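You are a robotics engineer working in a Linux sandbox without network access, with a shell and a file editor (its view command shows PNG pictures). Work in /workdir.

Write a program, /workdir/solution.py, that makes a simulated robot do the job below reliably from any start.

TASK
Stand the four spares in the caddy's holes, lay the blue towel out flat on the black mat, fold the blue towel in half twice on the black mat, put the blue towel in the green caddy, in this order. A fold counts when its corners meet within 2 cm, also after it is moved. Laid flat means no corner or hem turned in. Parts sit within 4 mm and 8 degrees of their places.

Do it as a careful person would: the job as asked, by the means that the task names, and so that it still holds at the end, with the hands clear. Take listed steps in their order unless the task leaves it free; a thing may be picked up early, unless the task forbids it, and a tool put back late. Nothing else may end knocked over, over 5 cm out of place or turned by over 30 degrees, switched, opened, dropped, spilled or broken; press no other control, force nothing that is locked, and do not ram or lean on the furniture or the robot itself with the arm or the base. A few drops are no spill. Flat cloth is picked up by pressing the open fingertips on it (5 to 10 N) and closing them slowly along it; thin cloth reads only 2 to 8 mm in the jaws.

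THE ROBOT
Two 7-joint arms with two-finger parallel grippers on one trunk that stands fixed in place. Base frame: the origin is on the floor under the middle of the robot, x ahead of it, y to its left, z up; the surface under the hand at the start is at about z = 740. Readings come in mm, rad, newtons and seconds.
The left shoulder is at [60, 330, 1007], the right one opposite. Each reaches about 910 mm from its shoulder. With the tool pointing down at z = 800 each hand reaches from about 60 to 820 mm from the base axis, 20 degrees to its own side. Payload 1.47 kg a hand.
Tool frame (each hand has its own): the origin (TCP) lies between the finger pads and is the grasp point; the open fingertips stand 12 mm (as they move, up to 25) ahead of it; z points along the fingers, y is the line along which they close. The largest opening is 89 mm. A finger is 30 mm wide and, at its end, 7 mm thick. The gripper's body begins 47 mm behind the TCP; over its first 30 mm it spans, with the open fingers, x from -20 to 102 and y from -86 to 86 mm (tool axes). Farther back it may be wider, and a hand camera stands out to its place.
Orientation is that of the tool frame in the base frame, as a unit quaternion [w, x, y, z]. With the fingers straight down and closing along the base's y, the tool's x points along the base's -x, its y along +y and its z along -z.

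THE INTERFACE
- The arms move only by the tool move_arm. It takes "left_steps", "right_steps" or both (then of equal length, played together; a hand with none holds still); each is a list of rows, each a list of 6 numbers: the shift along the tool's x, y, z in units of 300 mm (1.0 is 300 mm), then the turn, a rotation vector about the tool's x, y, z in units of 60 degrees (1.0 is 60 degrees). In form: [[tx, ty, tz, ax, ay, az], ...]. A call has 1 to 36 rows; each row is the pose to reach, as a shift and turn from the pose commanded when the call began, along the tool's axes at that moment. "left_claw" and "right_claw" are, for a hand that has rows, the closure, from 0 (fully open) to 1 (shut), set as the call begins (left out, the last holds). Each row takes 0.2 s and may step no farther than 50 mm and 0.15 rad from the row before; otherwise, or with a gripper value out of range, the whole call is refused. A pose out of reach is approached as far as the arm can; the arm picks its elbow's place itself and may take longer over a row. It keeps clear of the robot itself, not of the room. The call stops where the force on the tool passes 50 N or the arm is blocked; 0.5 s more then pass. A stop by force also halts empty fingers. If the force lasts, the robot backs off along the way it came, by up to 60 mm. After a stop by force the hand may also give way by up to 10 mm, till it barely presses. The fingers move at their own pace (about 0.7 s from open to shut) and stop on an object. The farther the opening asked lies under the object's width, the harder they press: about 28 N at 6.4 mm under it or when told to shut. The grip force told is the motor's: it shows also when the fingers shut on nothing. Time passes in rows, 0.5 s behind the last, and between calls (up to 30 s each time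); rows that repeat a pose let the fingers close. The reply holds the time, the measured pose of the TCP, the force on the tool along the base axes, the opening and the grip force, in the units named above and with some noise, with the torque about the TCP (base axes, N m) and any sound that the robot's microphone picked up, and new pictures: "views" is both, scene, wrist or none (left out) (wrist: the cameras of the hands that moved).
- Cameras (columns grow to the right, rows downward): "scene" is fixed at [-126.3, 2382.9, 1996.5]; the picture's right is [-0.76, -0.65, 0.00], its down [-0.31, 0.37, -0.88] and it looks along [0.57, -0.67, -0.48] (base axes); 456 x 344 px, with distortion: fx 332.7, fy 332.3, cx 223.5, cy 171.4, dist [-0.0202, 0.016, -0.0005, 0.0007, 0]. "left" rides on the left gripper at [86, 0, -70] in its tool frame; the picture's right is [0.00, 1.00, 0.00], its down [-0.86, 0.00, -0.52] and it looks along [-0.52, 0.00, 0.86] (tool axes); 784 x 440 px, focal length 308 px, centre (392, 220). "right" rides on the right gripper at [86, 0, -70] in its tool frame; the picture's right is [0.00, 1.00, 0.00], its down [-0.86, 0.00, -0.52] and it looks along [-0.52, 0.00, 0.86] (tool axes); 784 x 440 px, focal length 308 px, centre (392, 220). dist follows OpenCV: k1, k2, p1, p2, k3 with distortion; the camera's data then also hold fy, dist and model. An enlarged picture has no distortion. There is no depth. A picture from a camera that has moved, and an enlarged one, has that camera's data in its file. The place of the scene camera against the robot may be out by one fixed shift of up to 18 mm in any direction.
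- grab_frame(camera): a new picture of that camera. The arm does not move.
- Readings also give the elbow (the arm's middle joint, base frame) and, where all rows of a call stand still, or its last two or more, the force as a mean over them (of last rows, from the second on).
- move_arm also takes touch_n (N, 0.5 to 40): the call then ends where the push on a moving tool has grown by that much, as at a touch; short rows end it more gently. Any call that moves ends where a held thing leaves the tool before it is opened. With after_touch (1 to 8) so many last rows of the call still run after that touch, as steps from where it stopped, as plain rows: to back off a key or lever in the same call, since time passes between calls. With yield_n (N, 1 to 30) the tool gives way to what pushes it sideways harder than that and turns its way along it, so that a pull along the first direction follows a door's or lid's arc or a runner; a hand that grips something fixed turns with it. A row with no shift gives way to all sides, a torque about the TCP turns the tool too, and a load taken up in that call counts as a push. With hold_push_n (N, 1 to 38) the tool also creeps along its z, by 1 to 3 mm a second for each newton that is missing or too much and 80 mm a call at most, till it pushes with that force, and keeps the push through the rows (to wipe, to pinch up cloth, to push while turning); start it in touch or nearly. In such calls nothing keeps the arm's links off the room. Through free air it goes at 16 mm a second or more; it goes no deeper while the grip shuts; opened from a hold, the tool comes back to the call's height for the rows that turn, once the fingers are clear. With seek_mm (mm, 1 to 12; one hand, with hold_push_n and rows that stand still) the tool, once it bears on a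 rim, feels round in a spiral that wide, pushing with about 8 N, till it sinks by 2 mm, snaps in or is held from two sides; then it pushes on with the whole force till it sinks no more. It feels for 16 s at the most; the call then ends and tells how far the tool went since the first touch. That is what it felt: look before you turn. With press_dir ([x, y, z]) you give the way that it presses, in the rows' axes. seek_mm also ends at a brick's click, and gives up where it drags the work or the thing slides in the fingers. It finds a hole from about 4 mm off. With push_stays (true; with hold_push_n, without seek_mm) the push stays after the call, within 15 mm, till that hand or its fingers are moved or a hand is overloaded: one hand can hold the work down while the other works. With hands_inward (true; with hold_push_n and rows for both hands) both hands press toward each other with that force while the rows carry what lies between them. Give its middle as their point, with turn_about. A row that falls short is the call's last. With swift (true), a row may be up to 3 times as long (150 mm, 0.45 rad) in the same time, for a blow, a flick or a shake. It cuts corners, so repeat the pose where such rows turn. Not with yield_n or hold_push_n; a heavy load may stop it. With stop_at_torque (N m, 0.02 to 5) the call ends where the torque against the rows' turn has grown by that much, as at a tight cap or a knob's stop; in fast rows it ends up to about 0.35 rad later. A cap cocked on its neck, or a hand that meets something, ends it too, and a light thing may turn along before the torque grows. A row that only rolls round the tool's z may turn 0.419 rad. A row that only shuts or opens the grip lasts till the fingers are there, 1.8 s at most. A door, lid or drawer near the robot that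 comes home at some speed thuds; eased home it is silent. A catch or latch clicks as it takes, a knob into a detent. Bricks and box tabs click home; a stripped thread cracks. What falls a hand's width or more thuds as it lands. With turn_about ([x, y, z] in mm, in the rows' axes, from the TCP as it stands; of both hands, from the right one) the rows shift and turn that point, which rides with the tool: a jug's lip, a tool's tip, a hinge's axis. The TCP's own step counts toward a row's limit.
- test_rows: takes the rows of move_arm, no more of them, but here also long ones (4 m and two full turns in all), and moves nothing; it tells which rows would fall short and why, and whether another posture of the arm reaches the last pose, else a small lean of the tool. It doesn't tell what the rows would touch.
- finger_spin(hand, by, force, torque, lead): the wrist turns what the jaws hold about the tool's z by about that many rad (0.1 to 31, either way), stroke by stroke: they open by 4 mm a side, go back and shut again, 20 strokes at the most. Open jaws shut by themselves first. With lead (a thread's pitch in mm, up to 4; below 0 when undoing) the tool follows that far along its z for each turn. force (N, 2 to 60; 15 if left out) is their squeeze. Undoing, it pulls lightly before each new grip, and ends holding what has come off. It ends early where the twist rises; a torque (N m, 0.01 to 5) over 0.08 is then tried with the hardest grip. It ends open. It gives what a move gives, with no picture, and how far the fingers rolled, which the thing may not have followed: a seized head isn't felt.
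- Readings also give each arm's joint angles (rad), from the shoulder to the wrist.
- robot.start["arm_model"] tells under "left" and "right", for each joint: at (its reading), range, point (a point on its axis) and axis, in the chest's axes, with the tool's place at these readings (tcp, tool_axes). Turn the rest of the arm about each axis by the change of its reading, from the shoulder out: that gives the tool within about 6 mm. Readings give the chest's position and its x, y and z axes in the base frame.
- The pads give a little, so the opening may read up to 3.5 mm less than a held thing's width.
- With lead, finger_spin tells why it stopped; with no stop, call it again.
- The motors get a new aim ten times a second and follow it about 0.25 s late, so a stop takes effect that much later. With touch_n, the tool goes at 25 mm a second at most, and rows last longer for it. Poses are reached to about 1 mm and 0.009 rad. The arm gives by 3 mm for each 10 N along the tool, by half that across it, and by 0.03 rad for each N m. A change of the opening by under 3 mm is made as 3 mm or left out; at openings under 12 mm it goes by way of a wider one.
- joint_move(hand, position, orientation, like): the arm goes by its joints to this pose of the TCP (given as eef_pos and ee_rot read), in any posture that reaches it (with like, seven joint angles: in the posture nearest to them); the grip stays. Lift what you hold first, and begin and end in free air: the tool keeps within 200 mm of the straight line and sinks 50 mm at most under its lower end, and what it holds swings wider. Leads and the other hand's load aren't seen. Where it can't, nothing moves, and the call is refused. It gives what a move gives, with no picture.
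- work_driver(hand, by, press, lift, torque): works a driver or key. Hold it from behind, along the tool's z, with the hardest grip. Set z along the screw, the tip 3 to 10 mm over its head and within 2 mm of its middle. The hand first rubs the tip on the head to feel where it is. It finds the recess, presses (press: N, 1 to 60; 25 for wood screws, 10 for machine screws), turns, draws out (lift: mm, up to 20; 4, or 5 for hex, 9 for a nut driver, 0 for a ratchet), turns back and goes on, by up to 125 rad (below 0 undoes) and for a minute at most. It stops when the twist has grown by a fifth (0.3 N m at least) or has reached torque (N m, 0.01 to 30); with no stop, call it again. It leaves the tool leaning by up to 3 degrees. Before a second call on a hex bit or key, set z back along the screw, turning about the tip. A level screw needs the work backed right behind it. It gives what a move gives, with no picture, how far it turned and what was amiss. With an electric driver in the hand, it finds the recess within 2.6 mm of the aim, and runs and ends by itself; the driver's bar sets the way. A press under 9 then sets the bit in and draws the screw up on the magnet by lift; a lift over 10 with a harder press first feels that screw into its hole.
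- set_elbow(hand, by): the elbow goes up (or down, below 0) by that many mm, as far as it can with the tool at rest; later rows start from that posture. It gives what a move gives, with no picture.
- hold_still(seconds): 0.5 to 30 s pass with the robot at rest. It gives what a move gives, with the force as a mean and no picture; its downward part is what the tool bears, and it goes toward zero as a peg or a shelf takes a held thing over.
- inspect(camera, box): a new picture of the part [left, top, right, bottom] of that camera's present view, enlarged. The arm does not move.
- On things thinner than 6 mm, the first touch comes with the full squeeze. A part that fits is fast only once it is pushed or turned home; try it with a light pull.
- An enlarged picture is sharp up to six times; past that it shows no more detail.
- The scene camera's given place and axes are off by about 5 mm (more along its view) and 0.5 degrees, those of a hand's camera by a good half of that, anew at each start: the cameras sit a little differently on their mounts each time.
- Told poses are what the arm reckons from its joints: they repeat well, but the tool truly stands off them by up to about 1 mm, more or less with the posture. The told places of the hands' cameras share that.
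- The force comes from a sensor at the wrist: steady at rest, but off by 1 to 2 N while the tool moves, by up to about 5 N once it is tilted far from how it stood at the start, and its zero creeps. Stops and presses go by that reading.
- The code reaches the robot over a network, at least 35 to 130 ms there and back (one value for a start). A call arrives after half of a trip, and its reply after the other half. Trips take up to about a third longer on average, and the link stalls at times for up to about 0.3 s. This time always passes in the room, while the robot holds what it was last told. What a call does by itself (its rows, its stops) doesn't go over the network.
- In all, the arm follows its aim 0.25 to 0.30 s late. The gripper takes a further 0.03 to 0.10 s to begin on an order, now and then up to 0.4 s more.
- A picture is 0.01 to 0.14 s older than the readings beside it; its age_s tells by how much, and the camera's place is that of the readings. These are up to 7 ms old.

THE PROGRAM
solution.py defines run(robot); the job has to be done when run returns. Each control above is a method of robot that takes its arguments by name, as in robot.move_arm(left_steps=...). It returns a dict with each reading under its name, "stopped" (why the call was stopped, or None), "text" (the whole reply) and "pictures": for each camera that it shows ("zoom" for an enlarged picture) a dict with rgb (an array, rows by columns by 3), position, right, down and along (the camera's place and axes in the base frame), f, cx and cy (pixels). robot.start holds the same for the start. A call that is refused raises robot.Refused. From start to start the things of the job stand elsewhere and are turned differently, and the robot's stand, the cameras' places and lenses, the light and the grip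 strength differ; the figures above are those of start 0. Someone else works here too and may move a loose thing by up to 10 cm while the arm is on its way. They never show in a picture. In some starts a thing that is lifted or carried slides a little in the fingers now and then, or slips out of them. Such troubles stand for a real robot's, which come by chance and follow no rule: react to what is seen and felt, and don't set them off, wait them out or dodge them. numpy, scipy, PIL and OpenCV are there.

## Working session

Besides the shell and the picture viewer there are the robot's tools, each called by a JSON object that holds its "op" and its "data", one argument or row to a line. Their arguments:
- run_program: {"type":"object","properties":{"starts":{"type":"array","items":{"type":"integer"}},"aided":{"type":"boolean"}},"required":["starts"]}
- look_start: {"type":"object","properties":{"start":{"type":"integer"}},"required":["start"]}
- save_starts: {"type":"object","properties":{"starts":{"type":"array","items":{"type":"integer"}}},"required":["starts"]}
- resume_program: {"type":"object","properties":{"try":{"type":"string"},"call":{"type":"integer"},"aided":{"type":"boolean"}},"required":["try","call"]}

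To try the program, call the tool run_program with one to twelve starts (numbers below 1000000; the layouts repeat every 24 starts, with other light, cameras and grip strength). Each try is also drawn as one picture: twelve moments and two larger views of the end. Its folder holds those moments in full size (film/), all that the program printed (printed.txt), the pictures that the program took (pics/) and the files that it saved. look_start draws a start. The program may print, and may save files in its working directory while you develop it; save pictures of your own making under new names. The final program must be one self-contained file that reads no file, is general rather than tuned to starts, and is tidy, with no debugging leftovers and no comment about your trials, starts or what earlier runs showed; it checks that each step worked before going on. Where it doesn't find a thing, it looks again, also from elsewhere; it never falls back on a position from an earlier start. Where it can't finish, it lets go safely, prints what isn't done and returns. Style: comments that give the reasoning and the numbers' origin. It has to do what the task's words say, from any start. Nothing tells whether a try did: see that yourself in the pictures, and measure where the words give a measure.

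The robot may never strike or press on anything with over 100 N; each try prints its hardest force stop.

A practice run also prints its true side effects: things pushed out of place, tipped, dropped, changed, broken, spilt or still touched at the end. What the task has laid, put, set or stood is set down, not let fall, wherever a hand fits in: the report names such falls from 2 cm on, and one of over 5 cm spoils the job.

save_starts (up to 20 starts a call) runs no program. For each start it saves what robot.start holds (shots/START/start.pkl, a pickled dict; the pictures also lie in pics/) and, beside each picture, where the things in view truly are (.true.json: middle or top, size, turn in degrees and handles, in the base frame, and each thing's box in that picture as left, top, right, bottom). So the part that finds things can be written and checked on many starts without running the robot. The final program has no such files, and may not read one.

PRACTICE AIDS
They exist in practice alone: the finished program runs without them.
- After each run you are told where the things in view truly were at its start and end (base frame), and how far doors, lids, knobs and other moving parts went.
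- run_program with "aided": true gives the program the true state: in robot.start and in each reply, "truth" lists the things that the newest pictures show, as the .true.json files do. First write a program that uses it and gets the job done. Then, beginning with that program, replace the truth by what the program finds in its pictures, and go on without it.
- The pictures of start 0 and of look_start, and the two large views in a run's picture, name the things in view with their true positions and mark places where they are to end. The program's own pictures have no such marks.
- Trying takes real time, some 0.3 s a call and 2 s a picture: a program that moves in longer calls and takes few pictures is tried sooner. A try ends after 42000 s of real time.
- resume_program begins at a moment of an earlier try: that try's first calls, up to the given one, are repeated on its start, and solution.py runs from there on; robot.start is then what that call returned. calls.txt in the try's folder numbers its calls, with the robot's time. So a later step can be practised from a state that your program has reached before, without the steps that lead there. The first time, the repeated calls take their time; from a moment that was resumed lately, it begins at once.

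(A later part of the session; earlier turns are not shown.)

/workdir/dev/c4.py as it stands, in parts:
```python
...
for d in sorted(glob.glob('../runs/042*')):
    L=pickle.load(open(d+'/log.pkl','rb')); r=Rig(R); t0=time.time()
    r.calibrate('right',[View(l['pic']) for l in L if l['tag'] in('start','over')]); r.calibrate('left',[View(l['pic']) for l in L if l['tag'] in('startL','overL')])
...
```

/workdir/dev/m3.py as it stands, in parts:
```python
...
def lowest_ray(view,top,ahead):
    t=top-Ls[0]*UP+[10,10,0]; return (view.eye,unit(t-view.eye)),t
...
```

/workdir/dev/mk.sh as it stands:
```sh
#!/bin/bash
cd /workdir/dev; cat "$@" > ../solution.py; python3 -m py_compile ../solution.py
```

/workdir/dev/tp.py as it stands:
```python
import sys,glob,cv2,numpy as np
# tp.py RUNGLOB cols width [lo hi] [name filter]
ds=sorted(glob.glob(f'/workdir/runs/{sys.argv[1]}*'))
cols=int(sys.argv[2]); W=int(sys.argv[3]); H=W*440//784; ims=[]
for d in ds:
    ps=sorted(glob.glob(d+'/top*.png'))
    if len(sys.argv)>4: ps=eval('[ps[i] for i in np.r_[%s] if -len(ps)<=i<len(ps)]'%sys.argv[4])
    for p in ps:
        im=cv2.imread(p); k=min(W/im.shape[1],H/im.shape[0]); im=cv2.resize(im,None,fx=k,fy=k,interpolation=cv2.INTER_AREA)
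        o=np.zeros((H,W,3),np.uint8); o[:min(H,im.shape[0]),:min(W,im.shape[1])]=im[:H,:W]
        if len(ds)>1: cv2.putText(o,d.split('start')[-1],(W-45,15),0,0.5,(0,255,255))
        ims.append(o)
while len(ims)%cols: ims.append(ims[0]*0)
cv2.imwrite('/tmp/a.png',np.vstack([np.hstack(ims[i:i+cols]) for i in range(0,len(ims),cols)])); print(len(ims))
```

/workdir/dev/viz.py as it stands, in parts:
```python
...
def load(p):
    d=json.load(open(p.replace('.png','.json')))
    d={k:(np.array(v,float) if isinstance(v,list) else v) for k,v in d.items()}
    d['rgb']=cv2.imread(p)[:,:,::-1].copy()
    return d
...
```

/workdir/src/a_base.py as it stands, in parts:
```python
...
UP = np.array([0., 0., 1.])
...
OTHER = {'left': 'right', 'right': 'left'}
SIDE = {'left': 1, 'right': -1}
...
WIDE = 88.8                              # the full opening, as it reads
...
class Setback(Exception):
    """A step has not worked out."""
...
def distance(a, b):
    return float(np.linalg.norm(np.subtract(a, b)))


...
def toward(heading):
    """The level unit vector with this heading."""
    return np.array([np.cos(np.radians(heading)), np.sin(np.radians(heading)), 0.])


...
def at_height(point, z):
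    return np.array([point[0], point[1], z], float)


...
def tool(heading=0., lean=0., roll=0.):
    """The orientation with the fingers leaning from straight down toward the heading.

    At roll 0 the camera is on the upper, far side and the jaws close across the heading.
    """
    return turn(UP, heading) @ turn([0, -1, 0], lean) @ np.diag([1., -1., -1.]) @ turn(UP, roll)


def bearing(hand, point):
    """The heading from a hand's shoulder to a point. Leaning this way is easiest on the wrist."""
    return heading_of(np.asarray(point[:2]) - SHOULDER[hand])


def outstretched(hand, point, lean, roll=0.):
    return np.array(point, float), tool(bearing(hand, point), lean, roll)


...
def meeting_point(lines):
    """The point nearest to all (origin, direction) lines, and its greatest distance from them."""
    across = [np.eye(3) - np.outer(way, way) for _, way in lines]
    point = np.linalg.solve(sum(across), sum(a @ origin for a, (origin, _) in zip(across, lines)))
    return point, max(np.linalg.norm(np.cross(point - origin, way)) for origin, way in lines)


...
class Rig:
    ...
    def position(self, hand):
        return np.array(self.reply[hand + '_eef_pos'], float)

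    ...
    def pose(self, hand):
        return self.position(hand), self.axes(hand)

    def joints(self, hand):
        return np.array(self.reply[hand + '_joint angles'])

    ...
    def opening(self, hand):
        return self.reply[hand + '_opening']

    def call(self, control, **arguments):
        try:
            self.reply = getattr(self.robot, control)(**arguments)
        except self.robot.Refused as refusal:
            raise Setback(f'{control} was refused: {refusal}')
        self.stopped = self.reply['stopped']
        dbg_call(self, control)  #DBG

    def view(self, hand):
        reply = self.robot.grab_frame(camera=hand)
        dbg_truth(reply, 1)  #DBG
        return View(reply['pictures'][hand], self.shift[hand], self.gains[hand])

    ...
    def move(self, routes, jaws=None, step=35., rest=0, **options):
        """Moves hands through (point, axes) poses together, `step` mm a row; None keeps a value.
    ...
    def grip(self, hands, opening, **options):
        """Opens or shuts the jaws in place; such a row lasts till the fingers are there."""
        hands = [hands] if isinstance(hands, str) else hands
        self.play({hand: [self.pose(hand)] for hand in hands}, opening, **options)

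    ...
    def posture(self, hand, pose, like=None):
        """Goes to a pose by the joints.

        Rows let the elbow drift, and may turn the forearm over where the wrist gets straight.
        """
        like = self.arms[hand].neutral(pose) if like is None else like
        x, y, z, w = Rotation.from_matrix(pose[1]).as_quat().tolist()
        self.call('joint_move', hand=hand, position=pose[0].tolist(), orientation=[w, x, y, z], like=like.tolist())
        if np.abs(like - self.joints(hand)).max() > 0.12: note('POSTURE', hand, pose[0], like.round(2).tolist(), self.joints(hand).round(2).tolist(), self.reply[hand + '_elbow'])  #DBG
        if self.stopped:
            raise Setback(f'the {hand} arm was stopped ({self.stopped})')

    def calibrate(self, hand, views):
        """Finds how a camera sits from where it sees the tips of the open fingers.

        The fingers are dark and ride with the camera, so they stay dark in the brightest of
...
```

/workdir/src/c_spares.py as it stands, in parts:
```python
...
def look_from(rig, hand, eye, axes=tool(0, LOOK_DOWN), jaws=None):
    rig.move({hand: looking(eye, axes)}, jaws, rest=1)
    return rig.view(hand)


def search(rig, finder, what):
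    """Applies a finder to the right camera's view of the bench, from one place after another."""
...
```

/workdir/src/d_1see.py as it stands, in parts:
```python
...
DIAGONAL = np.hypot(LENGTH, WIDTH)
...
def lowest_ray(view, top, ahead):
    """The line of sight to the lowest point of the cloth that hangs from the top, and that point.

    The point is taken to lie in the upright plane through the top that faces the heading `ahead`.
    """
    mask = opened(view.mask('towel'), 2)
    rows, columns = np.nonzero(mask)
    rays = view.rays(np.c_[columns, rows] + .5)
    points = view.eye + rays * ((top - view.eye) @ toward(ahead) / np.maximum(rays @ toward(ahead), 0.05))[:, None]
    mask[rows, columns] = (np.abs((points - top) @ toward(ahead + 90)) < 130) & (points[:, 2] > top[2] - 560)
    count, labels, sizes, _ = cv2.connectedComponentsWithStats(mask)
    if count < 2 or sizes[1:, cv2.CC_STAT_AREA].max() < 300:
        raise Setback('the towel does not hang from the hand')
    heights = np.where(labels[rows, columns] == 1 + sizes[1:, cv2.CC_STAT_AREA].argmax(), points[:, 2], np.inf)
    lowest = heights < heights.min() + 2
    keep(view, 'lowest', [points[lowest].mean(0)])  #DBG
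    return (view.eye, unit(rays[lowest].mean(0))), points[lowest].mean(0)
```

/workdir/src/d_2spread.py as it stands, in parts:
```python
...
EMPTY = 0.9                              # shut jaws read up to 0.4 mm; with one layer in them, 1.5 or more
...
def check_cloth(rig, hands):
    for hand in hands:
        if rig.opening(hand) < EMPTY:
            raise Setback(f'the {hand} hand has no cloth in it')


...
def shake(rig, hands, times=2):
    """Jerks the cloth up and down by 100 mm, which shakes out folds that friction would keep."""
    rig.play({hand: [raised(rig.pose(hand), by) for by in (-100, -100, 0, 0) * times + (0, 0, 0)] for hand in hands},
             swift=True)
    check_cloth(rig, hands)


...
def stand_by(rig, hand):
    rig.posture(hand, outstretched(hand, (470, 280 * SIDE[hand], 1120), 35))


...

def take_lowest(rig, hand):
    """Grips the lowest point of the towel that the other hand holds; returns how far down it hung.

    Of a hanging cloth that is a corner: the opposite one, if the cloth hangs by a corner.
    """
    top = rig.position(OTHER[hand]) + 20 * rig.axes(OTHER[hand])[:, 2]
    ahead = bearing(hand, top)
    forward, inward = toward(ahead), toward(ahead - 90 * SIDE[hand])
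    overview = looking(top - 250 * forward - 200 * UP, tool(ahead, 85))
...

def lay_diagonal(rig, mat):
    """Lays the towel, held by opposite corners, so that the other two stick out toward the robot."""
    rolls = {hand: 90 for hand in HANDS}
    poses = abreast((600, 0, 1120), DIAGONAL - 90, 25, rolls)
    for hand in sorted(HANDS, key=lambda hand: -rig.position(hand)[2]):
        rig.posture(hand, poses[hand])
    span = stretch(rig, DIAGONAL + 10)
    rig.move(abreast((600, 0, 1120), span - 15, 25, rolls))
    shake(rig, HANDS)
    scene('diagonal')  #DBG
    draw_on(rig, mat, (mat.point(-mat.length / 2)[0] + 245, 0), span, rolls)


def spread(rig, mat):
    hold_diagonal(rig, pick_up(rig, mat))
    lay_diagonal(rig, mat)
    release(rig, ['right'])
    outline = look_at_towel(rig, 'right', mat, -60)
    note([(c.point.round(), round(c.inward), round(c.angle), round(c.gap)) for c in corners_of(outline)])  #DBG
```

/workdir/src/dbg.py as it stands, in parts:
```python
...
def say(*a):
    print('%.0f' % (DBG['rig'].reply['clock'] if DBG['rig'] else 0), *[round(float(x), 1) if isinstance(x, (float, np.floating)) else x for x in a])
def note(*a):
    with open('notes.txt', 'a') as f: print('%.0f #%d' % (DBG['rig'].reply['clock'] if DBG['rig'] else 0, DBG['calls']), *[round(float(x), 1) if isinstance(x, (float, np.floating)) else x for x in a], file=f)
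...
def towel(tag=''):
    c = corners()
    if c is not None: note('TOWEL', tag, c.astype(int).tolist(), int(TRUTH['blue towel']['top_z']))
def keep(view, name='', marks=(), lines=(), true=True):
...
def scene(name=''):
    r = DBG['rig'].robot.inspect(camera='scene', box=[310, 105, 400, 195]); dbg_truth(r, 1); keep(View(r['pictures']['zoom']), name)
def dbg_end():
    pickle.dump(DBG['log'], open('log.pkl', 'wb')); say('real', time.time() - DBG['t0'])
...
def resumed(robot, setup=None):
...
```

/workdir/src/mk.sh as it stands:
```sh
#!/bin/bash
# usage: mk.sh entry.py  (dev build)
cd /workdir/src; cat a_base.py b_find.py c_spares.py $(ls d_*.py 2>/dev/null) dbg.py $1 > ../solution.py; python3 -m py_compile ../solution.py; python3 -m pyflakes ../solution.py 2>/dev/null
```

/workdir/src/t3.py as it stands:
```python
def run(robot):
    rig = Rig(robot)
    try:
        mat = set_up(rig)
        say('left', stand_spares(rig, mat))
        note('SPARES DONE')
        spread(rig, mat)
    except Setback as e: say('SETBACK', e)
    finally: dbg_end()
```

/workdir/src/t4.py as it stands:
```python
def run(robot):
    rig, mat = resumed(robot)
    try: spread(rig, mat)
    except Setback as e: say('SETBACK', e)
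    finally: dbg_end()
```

```bash
cd /workdir/runs; for d in 018* 019*; do echo $d; head -12 $d/printed.txt | cut -c1-260; done; python3 - <<'EOF'
import pickle
s=pickle.load(open('/workdir/shots/0/start.pkl','rb')); print(s['arm_model'].keys(), s['arm_model']['left'].keys())
EOF
```

```text
018_start0
t=279.8 jm right at [ 523.7 -185.2 1098.1] q [1.089, -0.501, -0.513, 2.69, 0.778, -0.504, -0.211] elbow [36.2, -431.1, 1286.0] stop=stopped (right hand): the arm was blocked; the commanded pose is now the measured one
  elbow [36.2, -431.1, 1286.0] -> [15.0, -406.0, 1290.9] 1.1 s
  elbow [23.9, -399.1, 1294.1] -> [25.0, -399.0, 1293.9] 0.9 s
  t1 [700.3 -68.3 916.2]
  t2 [675.7 -12.8 894.1] [671.3 -51.9 914.6] 30.3
  t3 [ 560.7 -108.6  964.2] 26.9 (array([647.6, -72.7, 943.6]), np.float64(42.98004525599279))
   TOWEL 288.1 ([[697, -52, 1391], [722, -109, 1169], [659, -74, 961], [703, -85, 1044]], 1391.0, 0.1)
t=290.7 grip right 1 open 0.0 f 22.4 F [ 0.8 -0.7 -0.3] at [ 560.5 -108.6  973.6] stop=None
L 410.4134221250788 55.067599296569824
  span 430 2.3 0.0
   TOWEL 297.3 ([[755, 244, 1010], [791, 279, 791], [647, 157, 741], [755, 208, 741]], 1010.0, 0.16)
t=301.2 grip right 0.5 open 44.9 f 0.0 F [ 0.1  0.  -0.4] at [ 520.7 -167.6  784.3] stop=None
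019_start0
t=279.8 jm right at [ 529.7 -260.1 1100.1] q [0.145, -0.513, 0.003, 2.498, 0.003, 0.372, -0.002] elbow [-36.8, -344.1, 1288.0] stop=None
t=281.7 right at [ 505.7 -171.4 1105.6] err [ 0.3 -0.2  0.4] 0.2deg open 88.8 F [ 0.7 -1.1 -0.2] q [0.38, -0.26, -0.03, 2.85, 0.01, -0.94, -0.01] stop=None
  t1 [ 688.  -124.5  908.4]
t=284.4 right at [ 490.6 -125.2  941.4] err [-0.2 -0.5 -1. ] 0.5deg open 88.8 F [ 0.6 -0.6 -0.6] q [-0.41, 0.85, 0.89, 2.73, -0.12, -1.65, -0.65] stop=None
  t2 [ 688.9 -126.9  939.7] [ 651.7 -132.8  952.4] 2.0
  elbow [297.9, -390.0, 1175.2] -> [298.0, -390.0, 1175.9] 0.9 s
  elbow [299.9, -400.0, 1167.9] -> [268.8, -277.9, 1212.0] 1.5 s
t=288.5 right at [ 581.6 -157.7  962. ] err [ 0.5  0.2 -0.4] 0.3deg open 88.8 F [ 1.  -0.6 -0.5] q [0.19, 0.67, 0.12, 2.45, -0.07, -1.62, -0.08] stop=None
  t3 [ 658.  -130.5  950.2] 0.5 (array([ 651.9, -132.8,  952.8]), np.float64(2.0351444172494624))
   TOWEL 288.5 ([[686, -110, 1384], [703, -174, 1165], [651, -126, 954], [685, -146, 1039]], 1384.0, 0.1)
t=289.9 right at [ 658.  -131.2  960.4] err [-0.  -0.7  0.2] 0.3deg open 88.8 F [ 0.6 -0.7 -0.6] q [0.2, 0.78, 0.13, 2.15, -0.06, -1.44, -0.07] stop=None
t=291.3 grip right 1 open 1.6 f 27.8 F [ 0.8 -0.6 -0.5] at [ 657.9 -131.4  960.9] stop=None
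dict_keys(['left', 'right']) dict_keys(['at', 'range', 'point', 'axis', 'slides', 'tcp', 'tool_axes'])
```

```bash
cd /workdir/src && python3 - <<'EOF'
s=open('a_base.py').read()
s=s.replace('''        Rows let the elbow drift, and may turn the forearm over where the wrist gets straight.
''','''        Rows let the elbow drift, and may turn the forearm over where the wrist gets straight.
        Not for poses with the wrist bent up: to those joint_move swings the elbow far out.
''')
open('a_base.py','w').write(s)
s=open('d_1see.py').read()
s=s.replace("toward(ahead + 90)) < 130)","toward(ahead + 90)) < 80)")
open('d_1see.py','w').write(s)
s=open('d_2spread.py').read()
a=s.index("def take_lowest"); b=s.index("def lay_diagonal")
s=s[:a]+'''def hold_up(rig, hand, z, roll):
    """Holds the towel on the other hand's side; seen from there, nothing blue is behind it."""
    lean = np.interp(z, [1150, 1390], [40, 75])          # as steep as the arm's reach allows
    rig.posture(hand, outstretched(hand, (690, -120 * SIDE[hand], z), lean, roll))


def take_lowest(rig, hand, roll):
    """Grips the lowest point of the towel that the other hand holds; returns how far down it hung.

    Of a hanging cloth that is a corner: the opposite one, if the cloth hangs by a corner.
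    """
    upper = OTHER[hand]
    level = 975                          # any lower, and the wrist could not bend up far enough

    def top():
        return rig.position(upper) + 20 * rig.axes(upper)[:, 2]

    def sight(back, aside, z):
        eye = at_height(top(), z) - back * forward + aside * toward(ahead - 90 * SIDE[hand])
        return lowest_ray(look_from(rig, hand, eye, tool(bearing(hand, eye), 80), WIDE), top(), ahead)

    ahead = bearing(hand, top())
    forward = toward(ahead)
    rig.move({hand: outstretched(hand, at_height(top(), 1080) - 210 * forward, 40)})
    for _ in range(3):
        tip = sight(210, 0, level + 130)[1]
        hold_up(rig, upper, min(rig.position(upper)[2] + level - tip[2] - 15, 1400), roll)
        tip, miss = meeting_point([sight(170, 90, level + 65)[0], sight(180, 0, level + 65)[0]])
        note('tip', tip, miss, top()[2] - tip[2]); towel()  #DBG
        if miss > 6 or distance(tip[:2], top()[:2]) > 100 or abs(tip[2] - level) > 60:
            continue
        # The fingers come up round the tip from below, till 24 mm of it are between the pads.
        grasp, axes = outstretched(hand, tip + 9 * UP - 6 * forward, 90)
        rig.move({hand: [(grasp - 45 * UP, axes), (grasp, axes)]}, step=25)
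        rig.grip(hand, 0)
        keep(rig.view(hand), 'taken'); note('taken', rig.opening(hand), rig.joints(hand))  #DBG
        if rig.opening(hand) > EMPTY:
            return top()[2] - tip[2]
        rig.move({hand: (grasp - 30 * UP - 90 * forward, axes)}, WIDE)
    raise Setback('the lowest corner could not be gripped')


def hold_diagonal(rig, upper):
    """Passes the towel from hand to hand till they hold opposite corners, side by side."""
    # A corner gripped in the air leaves the jaws on the camera's side. So the hand rolls after the
    # cloth, which would else be bent back over a finger and keep the crease.
    roll = 90
    for _ in range(5):
        lower, side = OTHER[upper], SIDE[upper]
        hold_up(rig, upper, 1230, roll * side)
        shake(rig, [upper])
        scene('hang')  #DBG
        length = take_lowest(rig, lower, roll * side)
        corner = rig.position(lower)
        rig.posture(upper, outstretched(upper, corner + 0.8 * length * np.array([0.05, 0.8 * side, 0.6]), 45, 100 * side))
        back = corner - 60 * toward(bearing(lower, corner)) + 30 * UP
        rig.move({lower: outstretched(lower, back, 35)})
        rig.posture(lower, outstretched(lower, back, 35, -80 * side * (length > 280)))
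        scene('side by side')  #DBG
        check_cloth(rig, [lower])
        if length > DIAGONAL - 45:
            return
        rig.grip(upper, WIDE)
        rig.move({upper: (rig.position(upper) - 70 * rig.axes(upper)[:, 2], None)})
        stand_by(rig, upper)
        upper, roll = lower, 150
    raise Setback('the towel does not hang out to its full length')


'''+s[b:]
open('d_2spread.py','w').write(s)
s=open('dbg.py').read().replace("box=[310, 105, 400, 195]","box=[330, 70, 440, 190]")
open('dbg.py','w').write(s)
EOF
./mk.sh t4.py; cd ../dev; python3 m3.py 2>&1| sed -n 8,40p | cut -c1-190
```

```text
P left hold_up:127 gap 293-533 err 0.4 jump 0.00 elbow 0 {'left': [0.62, 0.53, 0.0, 1.0, 0.0, 0.71, -1.57], 'right': [0.12, -0.67, 0.0, 2.44, 0.0, 0.77, 0.0]}
take_lowest:147 err 0.0 jump 0.36 elbow -352 {'left': [0.62, 0.53, 0.0, 1.0, -0.0, 0.71, -1.57], 'right': [0.25, -0.51, 0.05, 2.5, 0.06, 0.46, -0.04]}
look_from:17 err 0.2 jump 0.29 elbow -352 {'left': [0.62, 0.53, 0.0, 1.0, -0.0, 0.71, -1.57], 'right': [0.43, 0.16, -0.13, 2.72, -0.01, -1.14, 0.02]}
P left hold_up:127 gap 260-266 err 0.4 jump 0.00 elbow 0 {'left': [0.62, 0.54, 0.0, 1.0, 0.0, 0.72, -1.57], 'right': [0.43, 0.16, -0.13, 2.72, -0.01, -1.14, 0.02]}
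look_from:17 err 0.0 jump 0.09 elbow -281 {'left': [0.62, 0.54, 0.0, 1.0, 0.0, 0.72, -1.57], 'right': [0.52, 0.5, -0.04, 2.51, -0.0, -1.26, 0.02]}
look_from:17 err 0.0 jump 0.04 elbow -264 {'left': [0.62, 0.54, 0.0, 1.0, 0.0, 0.72, -1.57], 'right': [0.41, 0.47, -0.12, 2.57, -0.01, -1.3, 0.06]}
    tip [ 712.4 -118.8  959.6] 4.408980656167157e-13 249.9999999999992
take_lowest:157 err 0.0 jump 0.11 elbow -257 {'left': [0.62, 0.54, 0.0, 1.0, 0.0, 0.72, -1.57], 'right': [0.4, 0.76, -0.11, 2.02, 0.01, -1.21, 0.07]}
    taken 0.0 [ 0.4  0.8 -0.1  2.   0.  -1.2  0.1]
P left hold_diagonal:178 gap 195-254 err 0.1 jump 0.00 elbow -243 {'left': [0.42, 0.33, 0.0, 1.64, 0.0, 0.4, -1.75], 'right': [0.4, 0.76, -0.11, 2.02, 0.01, -1.21, 0.07]}
hold_diagonal:180 err 0.1 jump 0.21 elbow -307 {'left': [0.42, 0.33, 0.0, 1.64, 0.0, 0.4, -1.75], 'right': [0.17, 0.14, 0.15, 2.05, -0.05, 0.35, 0.04]}
P right hold_diagonal:181 gap 211-211 err 0.0 jump 0.00 elbow 0 {'left': [0.42, 0.33, 0.0, 1.64, 0.0, 0.4, -1.75], 'right': [0.31, 0.13, 0.0, 2.05, 0.0, 0.35, 0.0]}
hold_diagonal:187 err 0.0 jump 0.07 elbow 0 {'left': [0.42, 0.13, -0.0, 1.75, -0.0, 0.47, -1.75], 'right': [0.31, 0.13, 0.0, 2.05, 0.0, 0.35, 0.0]}
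P left stand_by:103 gap 244-472 err 0.0 jump 0.00 elbow 0 {'left': [0.12, -0.67, 0.0, 2.44, 0.0, 0.77, -0.0], 'right': [0.31, 0.13, 0.0, 2.05, 0.0, 0.35, 0.0]}
P right hold_up:127 gap 293-472 err 0.0 jump 0.00 elbow 0 {'left': [0.12, -0.67, 0.0, 2.44, 0.0, 0.77, -0.0], 'right': [0.62, 0.53, 0.0, 1.0, 0.0, 0.71, -2.62]}
take_lowest:147 err 0.0 jump 0.36 elbow -224 {'left': [0.25, -0.51, 0.05, 2.5, 0.06, 0.46, -0.04], 'right': [0.62, 0.53, 0.0, 1.0, -0.0, 0.71, -2.62]}
look_from:17 err 0.2 jump 0.29 elbow 0 {'left': [0.43, 0.16, -0.13, 2.72, -0.01, -1.14, 0.02], 'right': [0.62, 0.53, 0.0, 1.0, -0.0, 0.71, -2.62]}
P right hold_up:127 gap 266-402 err 0.1 jump 0.00 elbow 0 {'left': [0.43, 0.16, -0.13, 2.72, -0.01, -1.14, 0.02], 'right': [0.62, 0.55, 0.0, 0.81, 0.0, 0.49, -2.62]}
look_from:17 err 0.0 jump 0.09 elbow 0 {'left': [0.52, 0.5, -0.05, 2.5, -0.0, -1.26, 0.02], 'right': [0.62, 0.55, 0.0, 0.81, 0.0, 0.49, -2.62]}
look_from:17 err 0.0 jump 0.04 elbow 0 {'left': [0.41, 0.48, -0.12, 2.56, -0.01, -1.29, 0.06], 'right': [0.62, 0.55, 0.0, 0.81, 0.0, 0.49, -2.62]}
    tip [715.6 141.1 966.8] 2.129554782562438e-13 409.99999999999966
take_lowest:157 err 0.0 jump 0.11 elbow 0 {'left': [0.38, 0.73, -0.12, 2.05, 0.01, -1.2, 0.08], 'right': [0.62, 0.55, 0.0, 0.81, 0.0, 0.49, -2.62]}
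    taken 0.0 [ 0.4  0.7 -0.1  2.   0.  -1.2  0.1]
P right hold_diagonal:178 gap 321-408 err 0.0 jump 0.00 elbow 0 {'left': [0.38, 0.73, -0.12, 2.05, 0.01, -1.2, 0.08], 'right': [0.31, 0.24, 0.0, 1.52, 0.0, 0.6, -1.75]}
hold_diagonal:180 err 0.2 jump 0.21 elbow 0 {'left': [0.12, 0.11, 0.16, 2.05, -0.04, 0.37, 0.03], 'right': [0.31, 0.24, 0.0, 1.52, 0.0, 0.6, -1.75]}
P left hold_diagonal:181 gap 333-334 err 0.0 jump 0.00 elbow 0 {'left': [0.28, 0.11, 0.0, 2.05, 0.0, 0.36, -1.4], 'right': [0.31, 0.24, 0.0, 1.52, 0.0, 0.6, -1.75]}
P right lay_diagonal:198 gap 329-353 err 0.0 jump 0.00 elbow 0 {'left': [0.28, 0.11, 0.0, 2.05, 0.0, 0.36, -1.4], 'right': [0.34, -0.03, 0.0, 1.79, -0.17, 0.98, -1.17]}
P left lay_diagonal:198 gap 332-353 err 0.0 jump 0.00 elbow 0 {'left': [0.34, -0.03, 0.0, 1.79, -0.17, 0.98, -1.17], 'right': [0.34, -0.03, 0.0, 1.79, -0.17, 0.98, -1.17]}
stretch:63 err 0.0 jump 0.01 elbow -325 {'left': [0.29, -0.08, -0.05, 1.85, -0.13, 0.95, -1.28], 'right': [0.29, -0.08, -0.05, 1.85, -0.13, 0.95, -1.28]}
    span 440.10069348688694 [0.0, 0.0]
lay_diagonal:200 err 0.1 jump 0.03 elbow -323 {'left': [0.3, -0.07, -0.04, 1.83, -0.14, 0.96, -1.25], 'right': [0.3, -0.07, -0.04, 1.83, -0.14, 0.96, -1.25]}
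draw_on:76 err 0.0 jump 0.28 elbow -344 {'left': [0.33, -0.04, -0.03, 2.52, -0.0, 0.66, -1.27], 'right': [0.33, -0.04, -0.03, 2.52, -0.0, 0.66, -1.27]}
draw_on:78 err 0.0 jump 0.08 elbow -314 {'left': [0.23, 0.84, -0.07, 1.44, 0.0, 0.6, -1.39], 'right': [0.23, 0.84, -0.07, 1.44, 0.0, 0.6, -1.39]}
```

```bash
cd /workdir/src && python3 - <<'EOF'
s=open('d_2spread.py').read()
s=s.replace("    level = 975                          # any lower, and the wrist could not bend up far enough\n","")
s=s.replace('''        tip = sight(210, 0, level + 130)[1]
        hold_up(rig, upper, min(rig.position(upper)[2] + level - tip[2] - 15, 1400), roll)
''','''        # A first look from above; then the tip is brought to z = 975, as the wrist cannot bend up
        # far enough any lower, and found from two sides with the camera nearly level.
        below = rig.position(upper)[2] - sight(210, 0, 1120)[1][2] - 15
        hold_up(rig, upper, np.clip(975 + below, 1210, 1400), roll)
        level = max(rig.position(upper)[2] - below, 975)
''')
open('d_2spread.py','w').write(s)
EOF
./mk.sh t4.py
```

```text
(no output)
```

{"op": "resume_program", "data": {
  "try": "046_start0",
  "call": 83,
  "aided": true
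}}

```text
start 0: the program ran to its end; ended at 175 s after 45 calls; force stops 0; side effects: shop towel is still touched; picture: runs/050_start0/film.png
truly, at the start (base frame, mm): grease pot middle [671.0, -43.0, 770.0], turned -97.0 degrees; oil phial middle [623.0, -106.0, 785.0], turned -69.0 degrees; plug carton middle [727.0, -104.0, 780.0], turned -80.0 degrees; tube spanner middle [583.0, -192.0, 778.0], turned -89.0 degrees; blue towel middle [727.0, 218.0, 759.0], its own corners [[699.0, 221.0, 741.0], [672.0, 152.0, 765.0], [665.0, 182.0, 772.0], [830.0, 277.0, 741.0]], 23% lying open; black mat top [690.0, -85.0, 743.0], turned -90.0 degrees; green caddy top [648.0, -405.0, 744.0], turned -90.0 degrees; green caddy middle [675.0, -405.0, 757.0], turned -90.0 degrees
truly, at the end (base frame, mm): grease pot middle [795.0, -341.0, 771.0], turned -118.0 degrees; oil phial middle [795.0, -391.0, 786.0], turned -79.0 degrees; plug carton middle [794.0, -433.0, 781.0], turned -90.0 degrees; tube spanner middle [795.0, -475.0, 779.0], turned -120.0 degrees; blue towel middle [638.0, -166.0, 878.0], its own corners [[685.0, -235.0, 780.0], [700.0, -141.0, 754.0], [632.0, -193.0, 832.0], [623.0, -190.0, 1048.0]], 14% lying open; black mat top [690.0, -85.0, 743.0], turned -90.0 degrees; green caddy top [648.0, -405.0, 744.0], turned -90.0 degrees; green caddy middle [675.0, -405.0, 757.0], turned -90.0 degrees
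175 SETBACK joint_move was refused: it found no way there; nothing moved
175 real 192.9
```

```bash
cd /workdir/runs/050_start0; cut -c1-200 notes.txt | tail -n +2; cd ../../dev; python3 tp.py 050 5 392
```

```text
132 #17 TOWEL  [[699, 221, 741], [672, 152, 765], [665, 182, 772], [830, 277, 741]] 798
142 #22 pinch [4.4]
158 #34 tip [ 684.1 -175.7  999.4] 1.4 197.1
158 #34 TOWEL  [[726, -88, 1139], [721, -109, 1179], [713, -108, 1198], [674, -179, 1002]] 1213
165 #37 taken 1.6 [ 0.4  0.6 -0.2  2.2 -0.  -1.2  0.1]
170 #40 POSTURE right [ 619.9 -191.2 1038. ] [0.24, -0.05, 0.0, 2.15, 0.0, 0.43, 0.0] [0.42, -0.05, -0.18, 2.15, -0.02, 0.42, 0.01] [96.8, -323.8, 1302.1]
10
```

View /tmp/a.png

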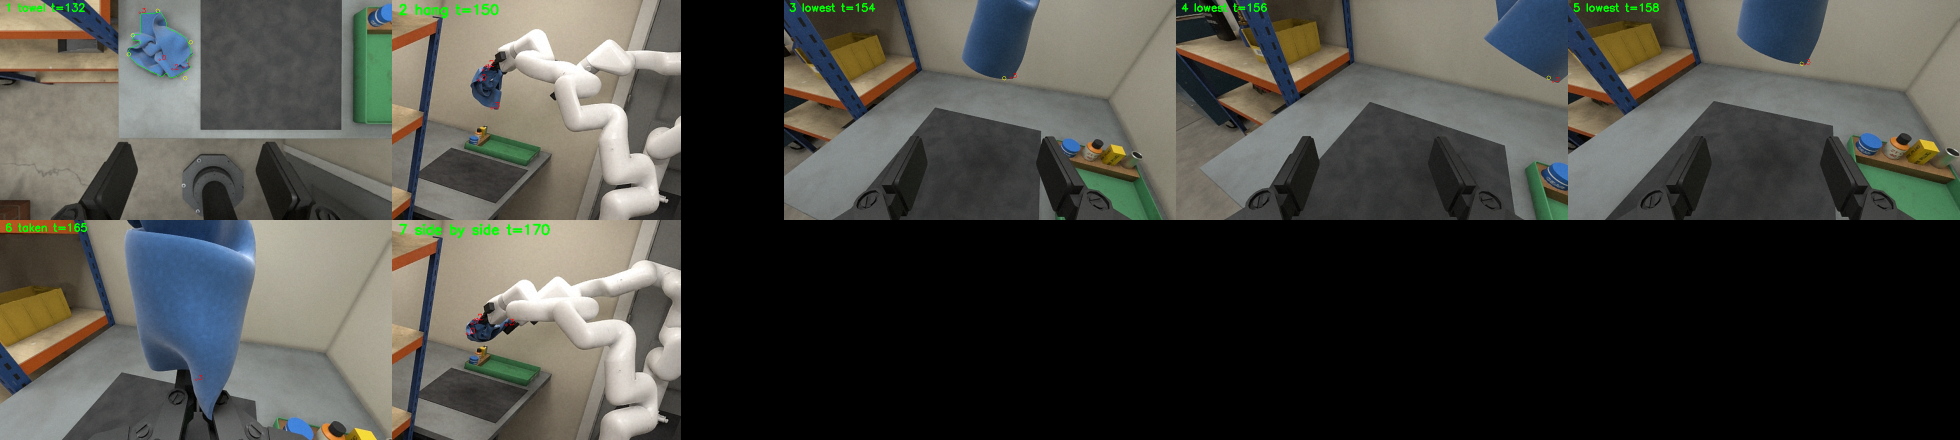

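```bash
cd /workdir/src && python3 - <<'EOF'
s=open('a_base.py').read()
old=s[s.index("        self.call('joint_move'"):s.index("        if np.abs(like - self.joints")]
s=s.replace(old,'''        try:
            self.call('joint_move', hand=hand, position=pose[0].tolist(), orientation=[w, x, y, z], like=like.tolist())
        except Setback:
            note('REFUSED', hand, pose[0], like)  #DBG
            if distance(pose[0], self.position(hand)) < 3:
                raise
            self.move({hand: pose})
''')
open('a_base.py','w').write(s)
s=open('d_2spread.py').read()
s=s.replace("(470, 280 * SIDE[hand], 1120), 35)","(440, 310 * SIDE[hand], 1100), 25)")
open('d_2spread.py','w').write(s)
EOF
cat > t4.py <<'EOF'
def run(robot):
    rig, mat = resumed(robot)
    try: spread(rig, mat)
    except Setback as e: say('SETBACK', e)
    finally: dbg_end()
EOF
./mk.sh t3.py
```

```text
(no output)
```

{"op": "run_program", "data": {
  "starts": [2,3,4,5],
  "aided": true
}}

```text
start 2: the program ran to its end; ended at 252 s after 156 calls; force stops 0; side effects: shop towel is still touched; picture: runs/051_start2/film.png
truly, at the start (base frame, mm): grease pot middle [667.0, 8.0, 770.0], turned -114.0 degrees; oil phial middle [695.0, -90.0, 785.0], turned -99.0 degrees; plug carton middle [683.0, -198.0, 780.0], turned -113.0 degrees; tube spanner middle [627.0, -121.0, 778.0], turned -95.0 degrees; blue towel middle [727.0, 218.0, 759.0], its own corners [[699.0, 221.0, 741.0], [672.0, 152.0, 765.0], [665.0, 182.0, 772.0], [830.0, 277.0, 741.0]], 23% lying open; black mat top [690.0, -85.0, 743.0], turned -90.0 degrees; green caddy top [648.0, -405.0, 744.0], turned -90.0 degrees; green caddy middle [675.0, -405.0, 757.0], turned -90.0 degrees
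truly, at the end (base frame, mm): grease pot middle [796.0, -341.0, 771.0], turned -124.0 degrees; oil phial middle [796.0, -391.0, 786.0], turned -109.0 degrees; plug carton middle [795.0, -434.0, 781.0], turned -90.0 degrees; tube spanner middle [796.0, -474.0, 779.0], turned -126.0 degrees; blue towel middle [693.0, 138.0, 1225.0], its own corners [[663.0, 118.0, 1157.0], [734.0, 174.0, 1037.0], [662.0, 168.0, 1159.0], [716.0, 135.0, 1399.0]], 14% lying open; black mat top [690.0, -85.0, 743.0], turned -90.0 degrees; green caddy top [648.0, -405.0, 744.0], turned -90.0 degrees
Trying again: the plug carton did not go into its hole.
183 left []
252 SETBACK the towel does not hang from the hand
252 real 427.4

start 3: the program ran to its end; ended at 297 s after 195 calls; force stops 0; side effects: shop towel is still touched; picture: runs/051_start3/film.png
truly, at the start (base frame, mm): grease pot middle [676.0, -16.0, 770.0], turned -111.0 degrees; oil phial middle [718.0, -226.0, 785.0], turned -101.0 degrees; plug carton middle [743.0, -152.0, 780.0], turned -83.0 degrees; tube spanner middle [608.0, -121.0, 778.0], turned -63.0 degrees; blue towel middle [727.0, 218.0, 759.0], its own corners [[699.0, 221.0, 741.0], [672.0, 152.0, 765.0], [665.0, 182.0, 772.0], [830.0, 277.0, 741.0]], 23% lying open; black mat top [690.0, -85.0, 743.0], turned -90.0 degrees; green caddy top [648.0, -405.0, 744.0], turned -90.0 degrees; green caddy middle [675.0, -405.0, 757.0], turned -90.0 degrees
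truly, at the end (base frame, mm): grease pot middle [796.0, -342.0, 771.0], turned -125.0 degrees; oil phial middle [794.0, -392.0, 786.0], turned -100.0 degrees; plug carton middle [795.0, -434.0, 781.0], turned -90.0 degrees; tube spanner middle [795.0, -473.0, 779.0], turned -95.0 degrees; blue towel middle [703.0, -136.0, 1125.0], its own corners [[673.0, -101.0, 1071.0], [710.0, -94.0, 1172.0], [708.0, -106.0, 1201.0], [651.0, -194.0, 1034.0]], 14% lying open; black mat top [690.0, -85.0, 743.0], turned -90.0 degrees; green caddy top [648.0, -405.0, 744.0], turned -90.0 degrees; green caddy middle [675.0, -405.0, 757.0], turned -90.0 degrees
Trying again: a move was stopped (stopped in row 3 (right hand): the held thing left the tool; the commanded pose is now the measured one).
Trying again: a move was stopped (stopped in row 5 (right hand): the held thing left the tool; the commanded pose is now the measured one).
Trying again: a move was stopped (stopped in row 3 (right hand): the held thing left the tool; the commanded pose is now the measured one).
Trying again: the oil phial did not go into its hole.
253 left []
297 SETBACK the lowest corner could not be gripped
297 real 388.8

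start 4: the program ran to its end; ended at 218 s after 149 calls; force stops 0; side effects: shop towel is still touched; picture: runs/051_start4/film.png
truly, at the start (base frame, mm): grease pot middle [662.0, -25.0, 770.0], turned -92.0 degrees; oil phial middle [657.0, -200.0, 785.0], turned -98.0 degrees; plug carton middle [725.0, -171.0, 780.0], turned -102.0 degrees; tube spanner middle [599.0, -175.0, 778.0], turned -108.0 degrees; blue towel middle [727.0, 218.0, 759.0], its own corners [[699.0, 221.0, 741.0], [672.0, 152.0, 765.0], [665.0, 182.0, 772.0], [830.0, 277.0, 741.0]], 23% lying open; black mat top [690.0, -85.0, 743.0], turned -90.0 degrees; green caddy top [648.0, -405.0, 744.0], turned -90.0 degrees
truly, at the end (base frame, mm): grease pot middle [795.0, -341.0, 771.0], turned -103.0 degrees; oil phial middle [796.0, -390.0, 786.0], turned -108.0 degrees; plug carton middle [795.0, -434.0, 781.0], turned -90.0 degrees; tube spanner middle [795.0, -474.0, 779.0], turned -139.0 degrees; blue towel middle [695.0, -132.0, 1188.0], its own corners [[779.0, -162.0, 1167.0], [721.0, -132.0, 1407.0], [768.0, -53.0, 1099.0], [646.0, -194.0, 1053.0]], 16% lying open; black mat top [690.0, -85.0, 743.0], turned -90.0 degrees; green caddy top [648.0, -405.0, 744.0], turned -90.0 degrees; green caddy middle [675.0, -405.0, 757.0], turned -90.0 degrees
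124 left []
218 SETBACK the towel does not hang from the hand
218 real 452.4

start 5: the program ran to its end; ended at 163 s after 122 calls; force stops 0; side effects: shop towel is still touched; picture: runs/051_start5/film.png
truly, at the start (base frame, mm): grease pot middle [641.0, -32.0, 770.0], turned -106.0 degrees; oil phial middle [735.0, -223.0, 785.0], turned -78.0 degrees; plug carton middle [659.0, -211.0, 780.0], turned -124.0 degrees; tube spanner middle [610.0, -180.0, 778.0], turned -96.0 degrees; blue towel middle [727.0, 218.0, 759.0], its own corners [[699.0, 221.0, 741.0], [672.0, 152.0, 765.0], [665.0, 182.0, 772.0], [830.0, 277.0, 741.0]], 23% lying open; black mat top [690.0, -85.0, 743.0], turned -90.0 degrees; green caddy top [648.0, -405.0, 744.0], turned -90.0 degrees; green caddy middle [675.0, -405.0, 757.0], turned -90.0 degrees
truly, at the end (base frame, mm): grease pot middle [794.0, -341.0, 771.0], turned -115.0 degrees; oil phial middle [795.0, -390.0, 786.0], turned -79.0 degrees; plug carton middle [795.0, -434.0, 781.0], turned -89.0 degrees; tube spanner middle [795.0, -474.0, 779.0], turned -116.0 degrees; blue towel middle [705.0, -137.0, 1135.0], its own corners [[727.0, -73.0, 1144.0], [719.0, -94.0, 1190.0], [710.0, -110.0, 1201.0], [635.0, -175.0, 1028.0]], 13% lying open; black mat top [690.0, -85.0, 743.0], turned -90.0 degrees; green caddy top [648.0, -405.0, 744.0], turned -90.0 degrees; green caddy middle [675.0, -405.0, 757.0], turned -90.0 degrees
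122 left []
163 SETBACK the lowest corner could not be gripped
163 real 258.7
```

```bash
cd /workdir/runs; for d in 051*; do echo $d; sed -n '/SPARES DONE/,$p' $d/notes.txt | cut -c1-150; done; cat > ../dev/tv.py <<'EOF'
import sys,glob,cv2,pickle,numpy as np,re
# tv.py RUNGLOB name-regex cols width [slice] : kept pictures by name, one row block per run
ds=sorted(d for g in sys.argv[1].split(',') for d in glob.glob(f'/workdir/runs/{g}*')); cols=int(sys.argv[3]); W=int(sys.argv[4]); H=W*440//784; ims=[]
for d in ds:
    names=[l[0] for l in pickle.load(open(d+'/log.pkl','rb'))]
    ps=[d+'/top%03d.png'%(i+1) for i,n in enumerate(names) if re.search(sys.argv[2],n)]
    if len(sys.argv)>5: ps=eval('ps[%s]'%sys.argv[5])
    for p in ps:
        im=cv2.imread(p); k=min(W/im.shape[1],H/im.shape[0]); im=cv2.resize(im,None,fx=k,fy=k,interpolation=cv2.INTER_AREA)
        o=np.zeros((H,W,3),np.uint8); o[:min(H,im.shape[0]),:min(W,im.shape[1])]=im[:H,:W]
        cv2.putText(o,d.split('start')[-1],(5,H-6),0,0.5,(0,255,255)); ims.append(o)
while len(ims)%cols: ims.append(ims[0]*0)
cv2.imwrite('/tmp/a.png',np.vstack([np.hstack(ims[i:i+cols]) for i in range(0,len(ims),cols)])); print(len(ims))
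EOF
cd ../dev; python3 tv.py 051 'hang|lowest|taken|side' 5 360 -10:
```

```text
051_start2
183 #113 SPARES DONE
188 #117 TOWEL  [[699, 221, 741], [672, 152, 765], [665, 182, 772], [830, 277, 741]] 798
203 #122 pinch [4.0]
219 #134 tip [ 676.8 -177.9 1001. ] 0.9 195.7
219 #134 TOWEL  [[719, -73, 1127], [711, -93, 1192], [710, -108, 1199], [698, -187, 995]] 1212
224 #137 taken 2.0 [ 0.4  0.5 -0.1  2.3  0.  -1.2  0.1]
229 #140 POSTURE right [ 612.8 -193.9 1040.3] [0.24, -0.08, 0.0, 2.17, 0.0, 0.44, 0.0] [0.39, -0.07, -0.15, 2.16, -0.02, 0.44, 0.02] [91.0, -326.0, 13
235 #144 REFUSED right [ 690.  120. 1230.] [ 0.6  0.5  0.   1.   0.   0.7 -2.6]
240 #145 POSTURE right [ 690.  120. 1230.] [0.62, 0.53, 0.0, 1.0, 0.0, 0.71, -2.62] [0.4, 0.55, 0.36, 1.01, -0.3, 0.71, -2.48] [231.0, -237.0, 1232.2]
051_start3
253 #160 SPARES DONE
259 #164 TOWEL  [[699, 221, 741], [672, 152, 765], [665, 182, 772], [830, 277, 741]] 798
270 #169 pinch [3.9]
286 #181 tip [ 927.8 -215.9  927.1] 15.8 270.0
286 #181 TOWEL  [[672, -101, 1071], [710, -94, 1172], [708, -106, 1201], [651, -194, 1034]] 1209
291 #188 tip [1014.8 -229.8  931. ] 10.6 266.1
291 #188 TOWEL  [[673, -101, 1071], [710, -94, 1172], [708, -106, 1201], [651, -194, 1034]] 1209
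297 #195 tip [1029.5 -233.2  926.6] 11.0 270.5
297 #195 TOWEL  [[672, -101, 1071], [710, -94, 1172], [708, -106, 1201], [651, -194, 1034]] 1209
051_start4
124 #87 SPARES DONE
130 #91 TOWEL  [[699, 221, 741], [672, 152, 765], [665, 182, 772], [830, 277, 741]] 798
140 #96 pinch [4.3]
156 #108 tip [ 673.2 -170.2 1009.8] 1.5 187.1
156 #108 TOWEL  [[715, -99, 1144], [714, -104, 1190], [703, -107, 1206], [684, -178, 1003]] 1219
161 #111 taken 2.0 [ 0.4  0.5 -0.2  2.3  0.  -1.2  0.1]
172 #118 REFUSED right [ 690.  120. 1230.] [ 0.6  0.5  0.   1.   0.   0.7 -2.6]
177 #119 POSTURE right [ 690.  120. 1230.] [0.62, 0.53, 0.0, 1.0, 0.0, 0.71, -2.62] [0.35, 0.57, 0.47, 0.98, -0.37, 0.74, -2.46] [239.1, -240.1, 1227.
189 #129 tip [701.8  80.6 951.1] 3.0 373.0
189 #129 TOWEL  [[653, 211, 1056], [708, 79, 943], [680, 150, 1090], [703, 127, 1331]] 1337
193 #132 taken 2.0 [ 0.5  0.8 -0.1  2.   0.  -1.2  0.1]
051_start5
122 #87 SPARES DONE
127 #91 TOWEL  [[699, 221, 741], [672, 152, 765], [665, 182, 772], [830, 277, 741]] 798
137 #96 pinch [4.0]
152 #108 tip [ 672.2 -168.1 1021.2] 7.2 175.7
152 #108 TOWEL  [[727, -73, 1144], [719, -94, 1190], [710, -110, 1201], [635, -175, 1028]] 1213
158 #115 tip [ 694.3 -164.2 1023.7] 12.2 173.3
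158 #115 TOWEL  [[727, -73, 1144], [719, -94, 1190], [710, -110, 1201], [635, -175, 1028]] 1213
163 #122 tip [ 692.8 -163.  1025. ] 11.8 171.8
163 #122 TOWEL  [[727, -73, 1144], [719, -94, 1190], [710, -110, 1201], [636, -174, 1028]] 1213
40
```

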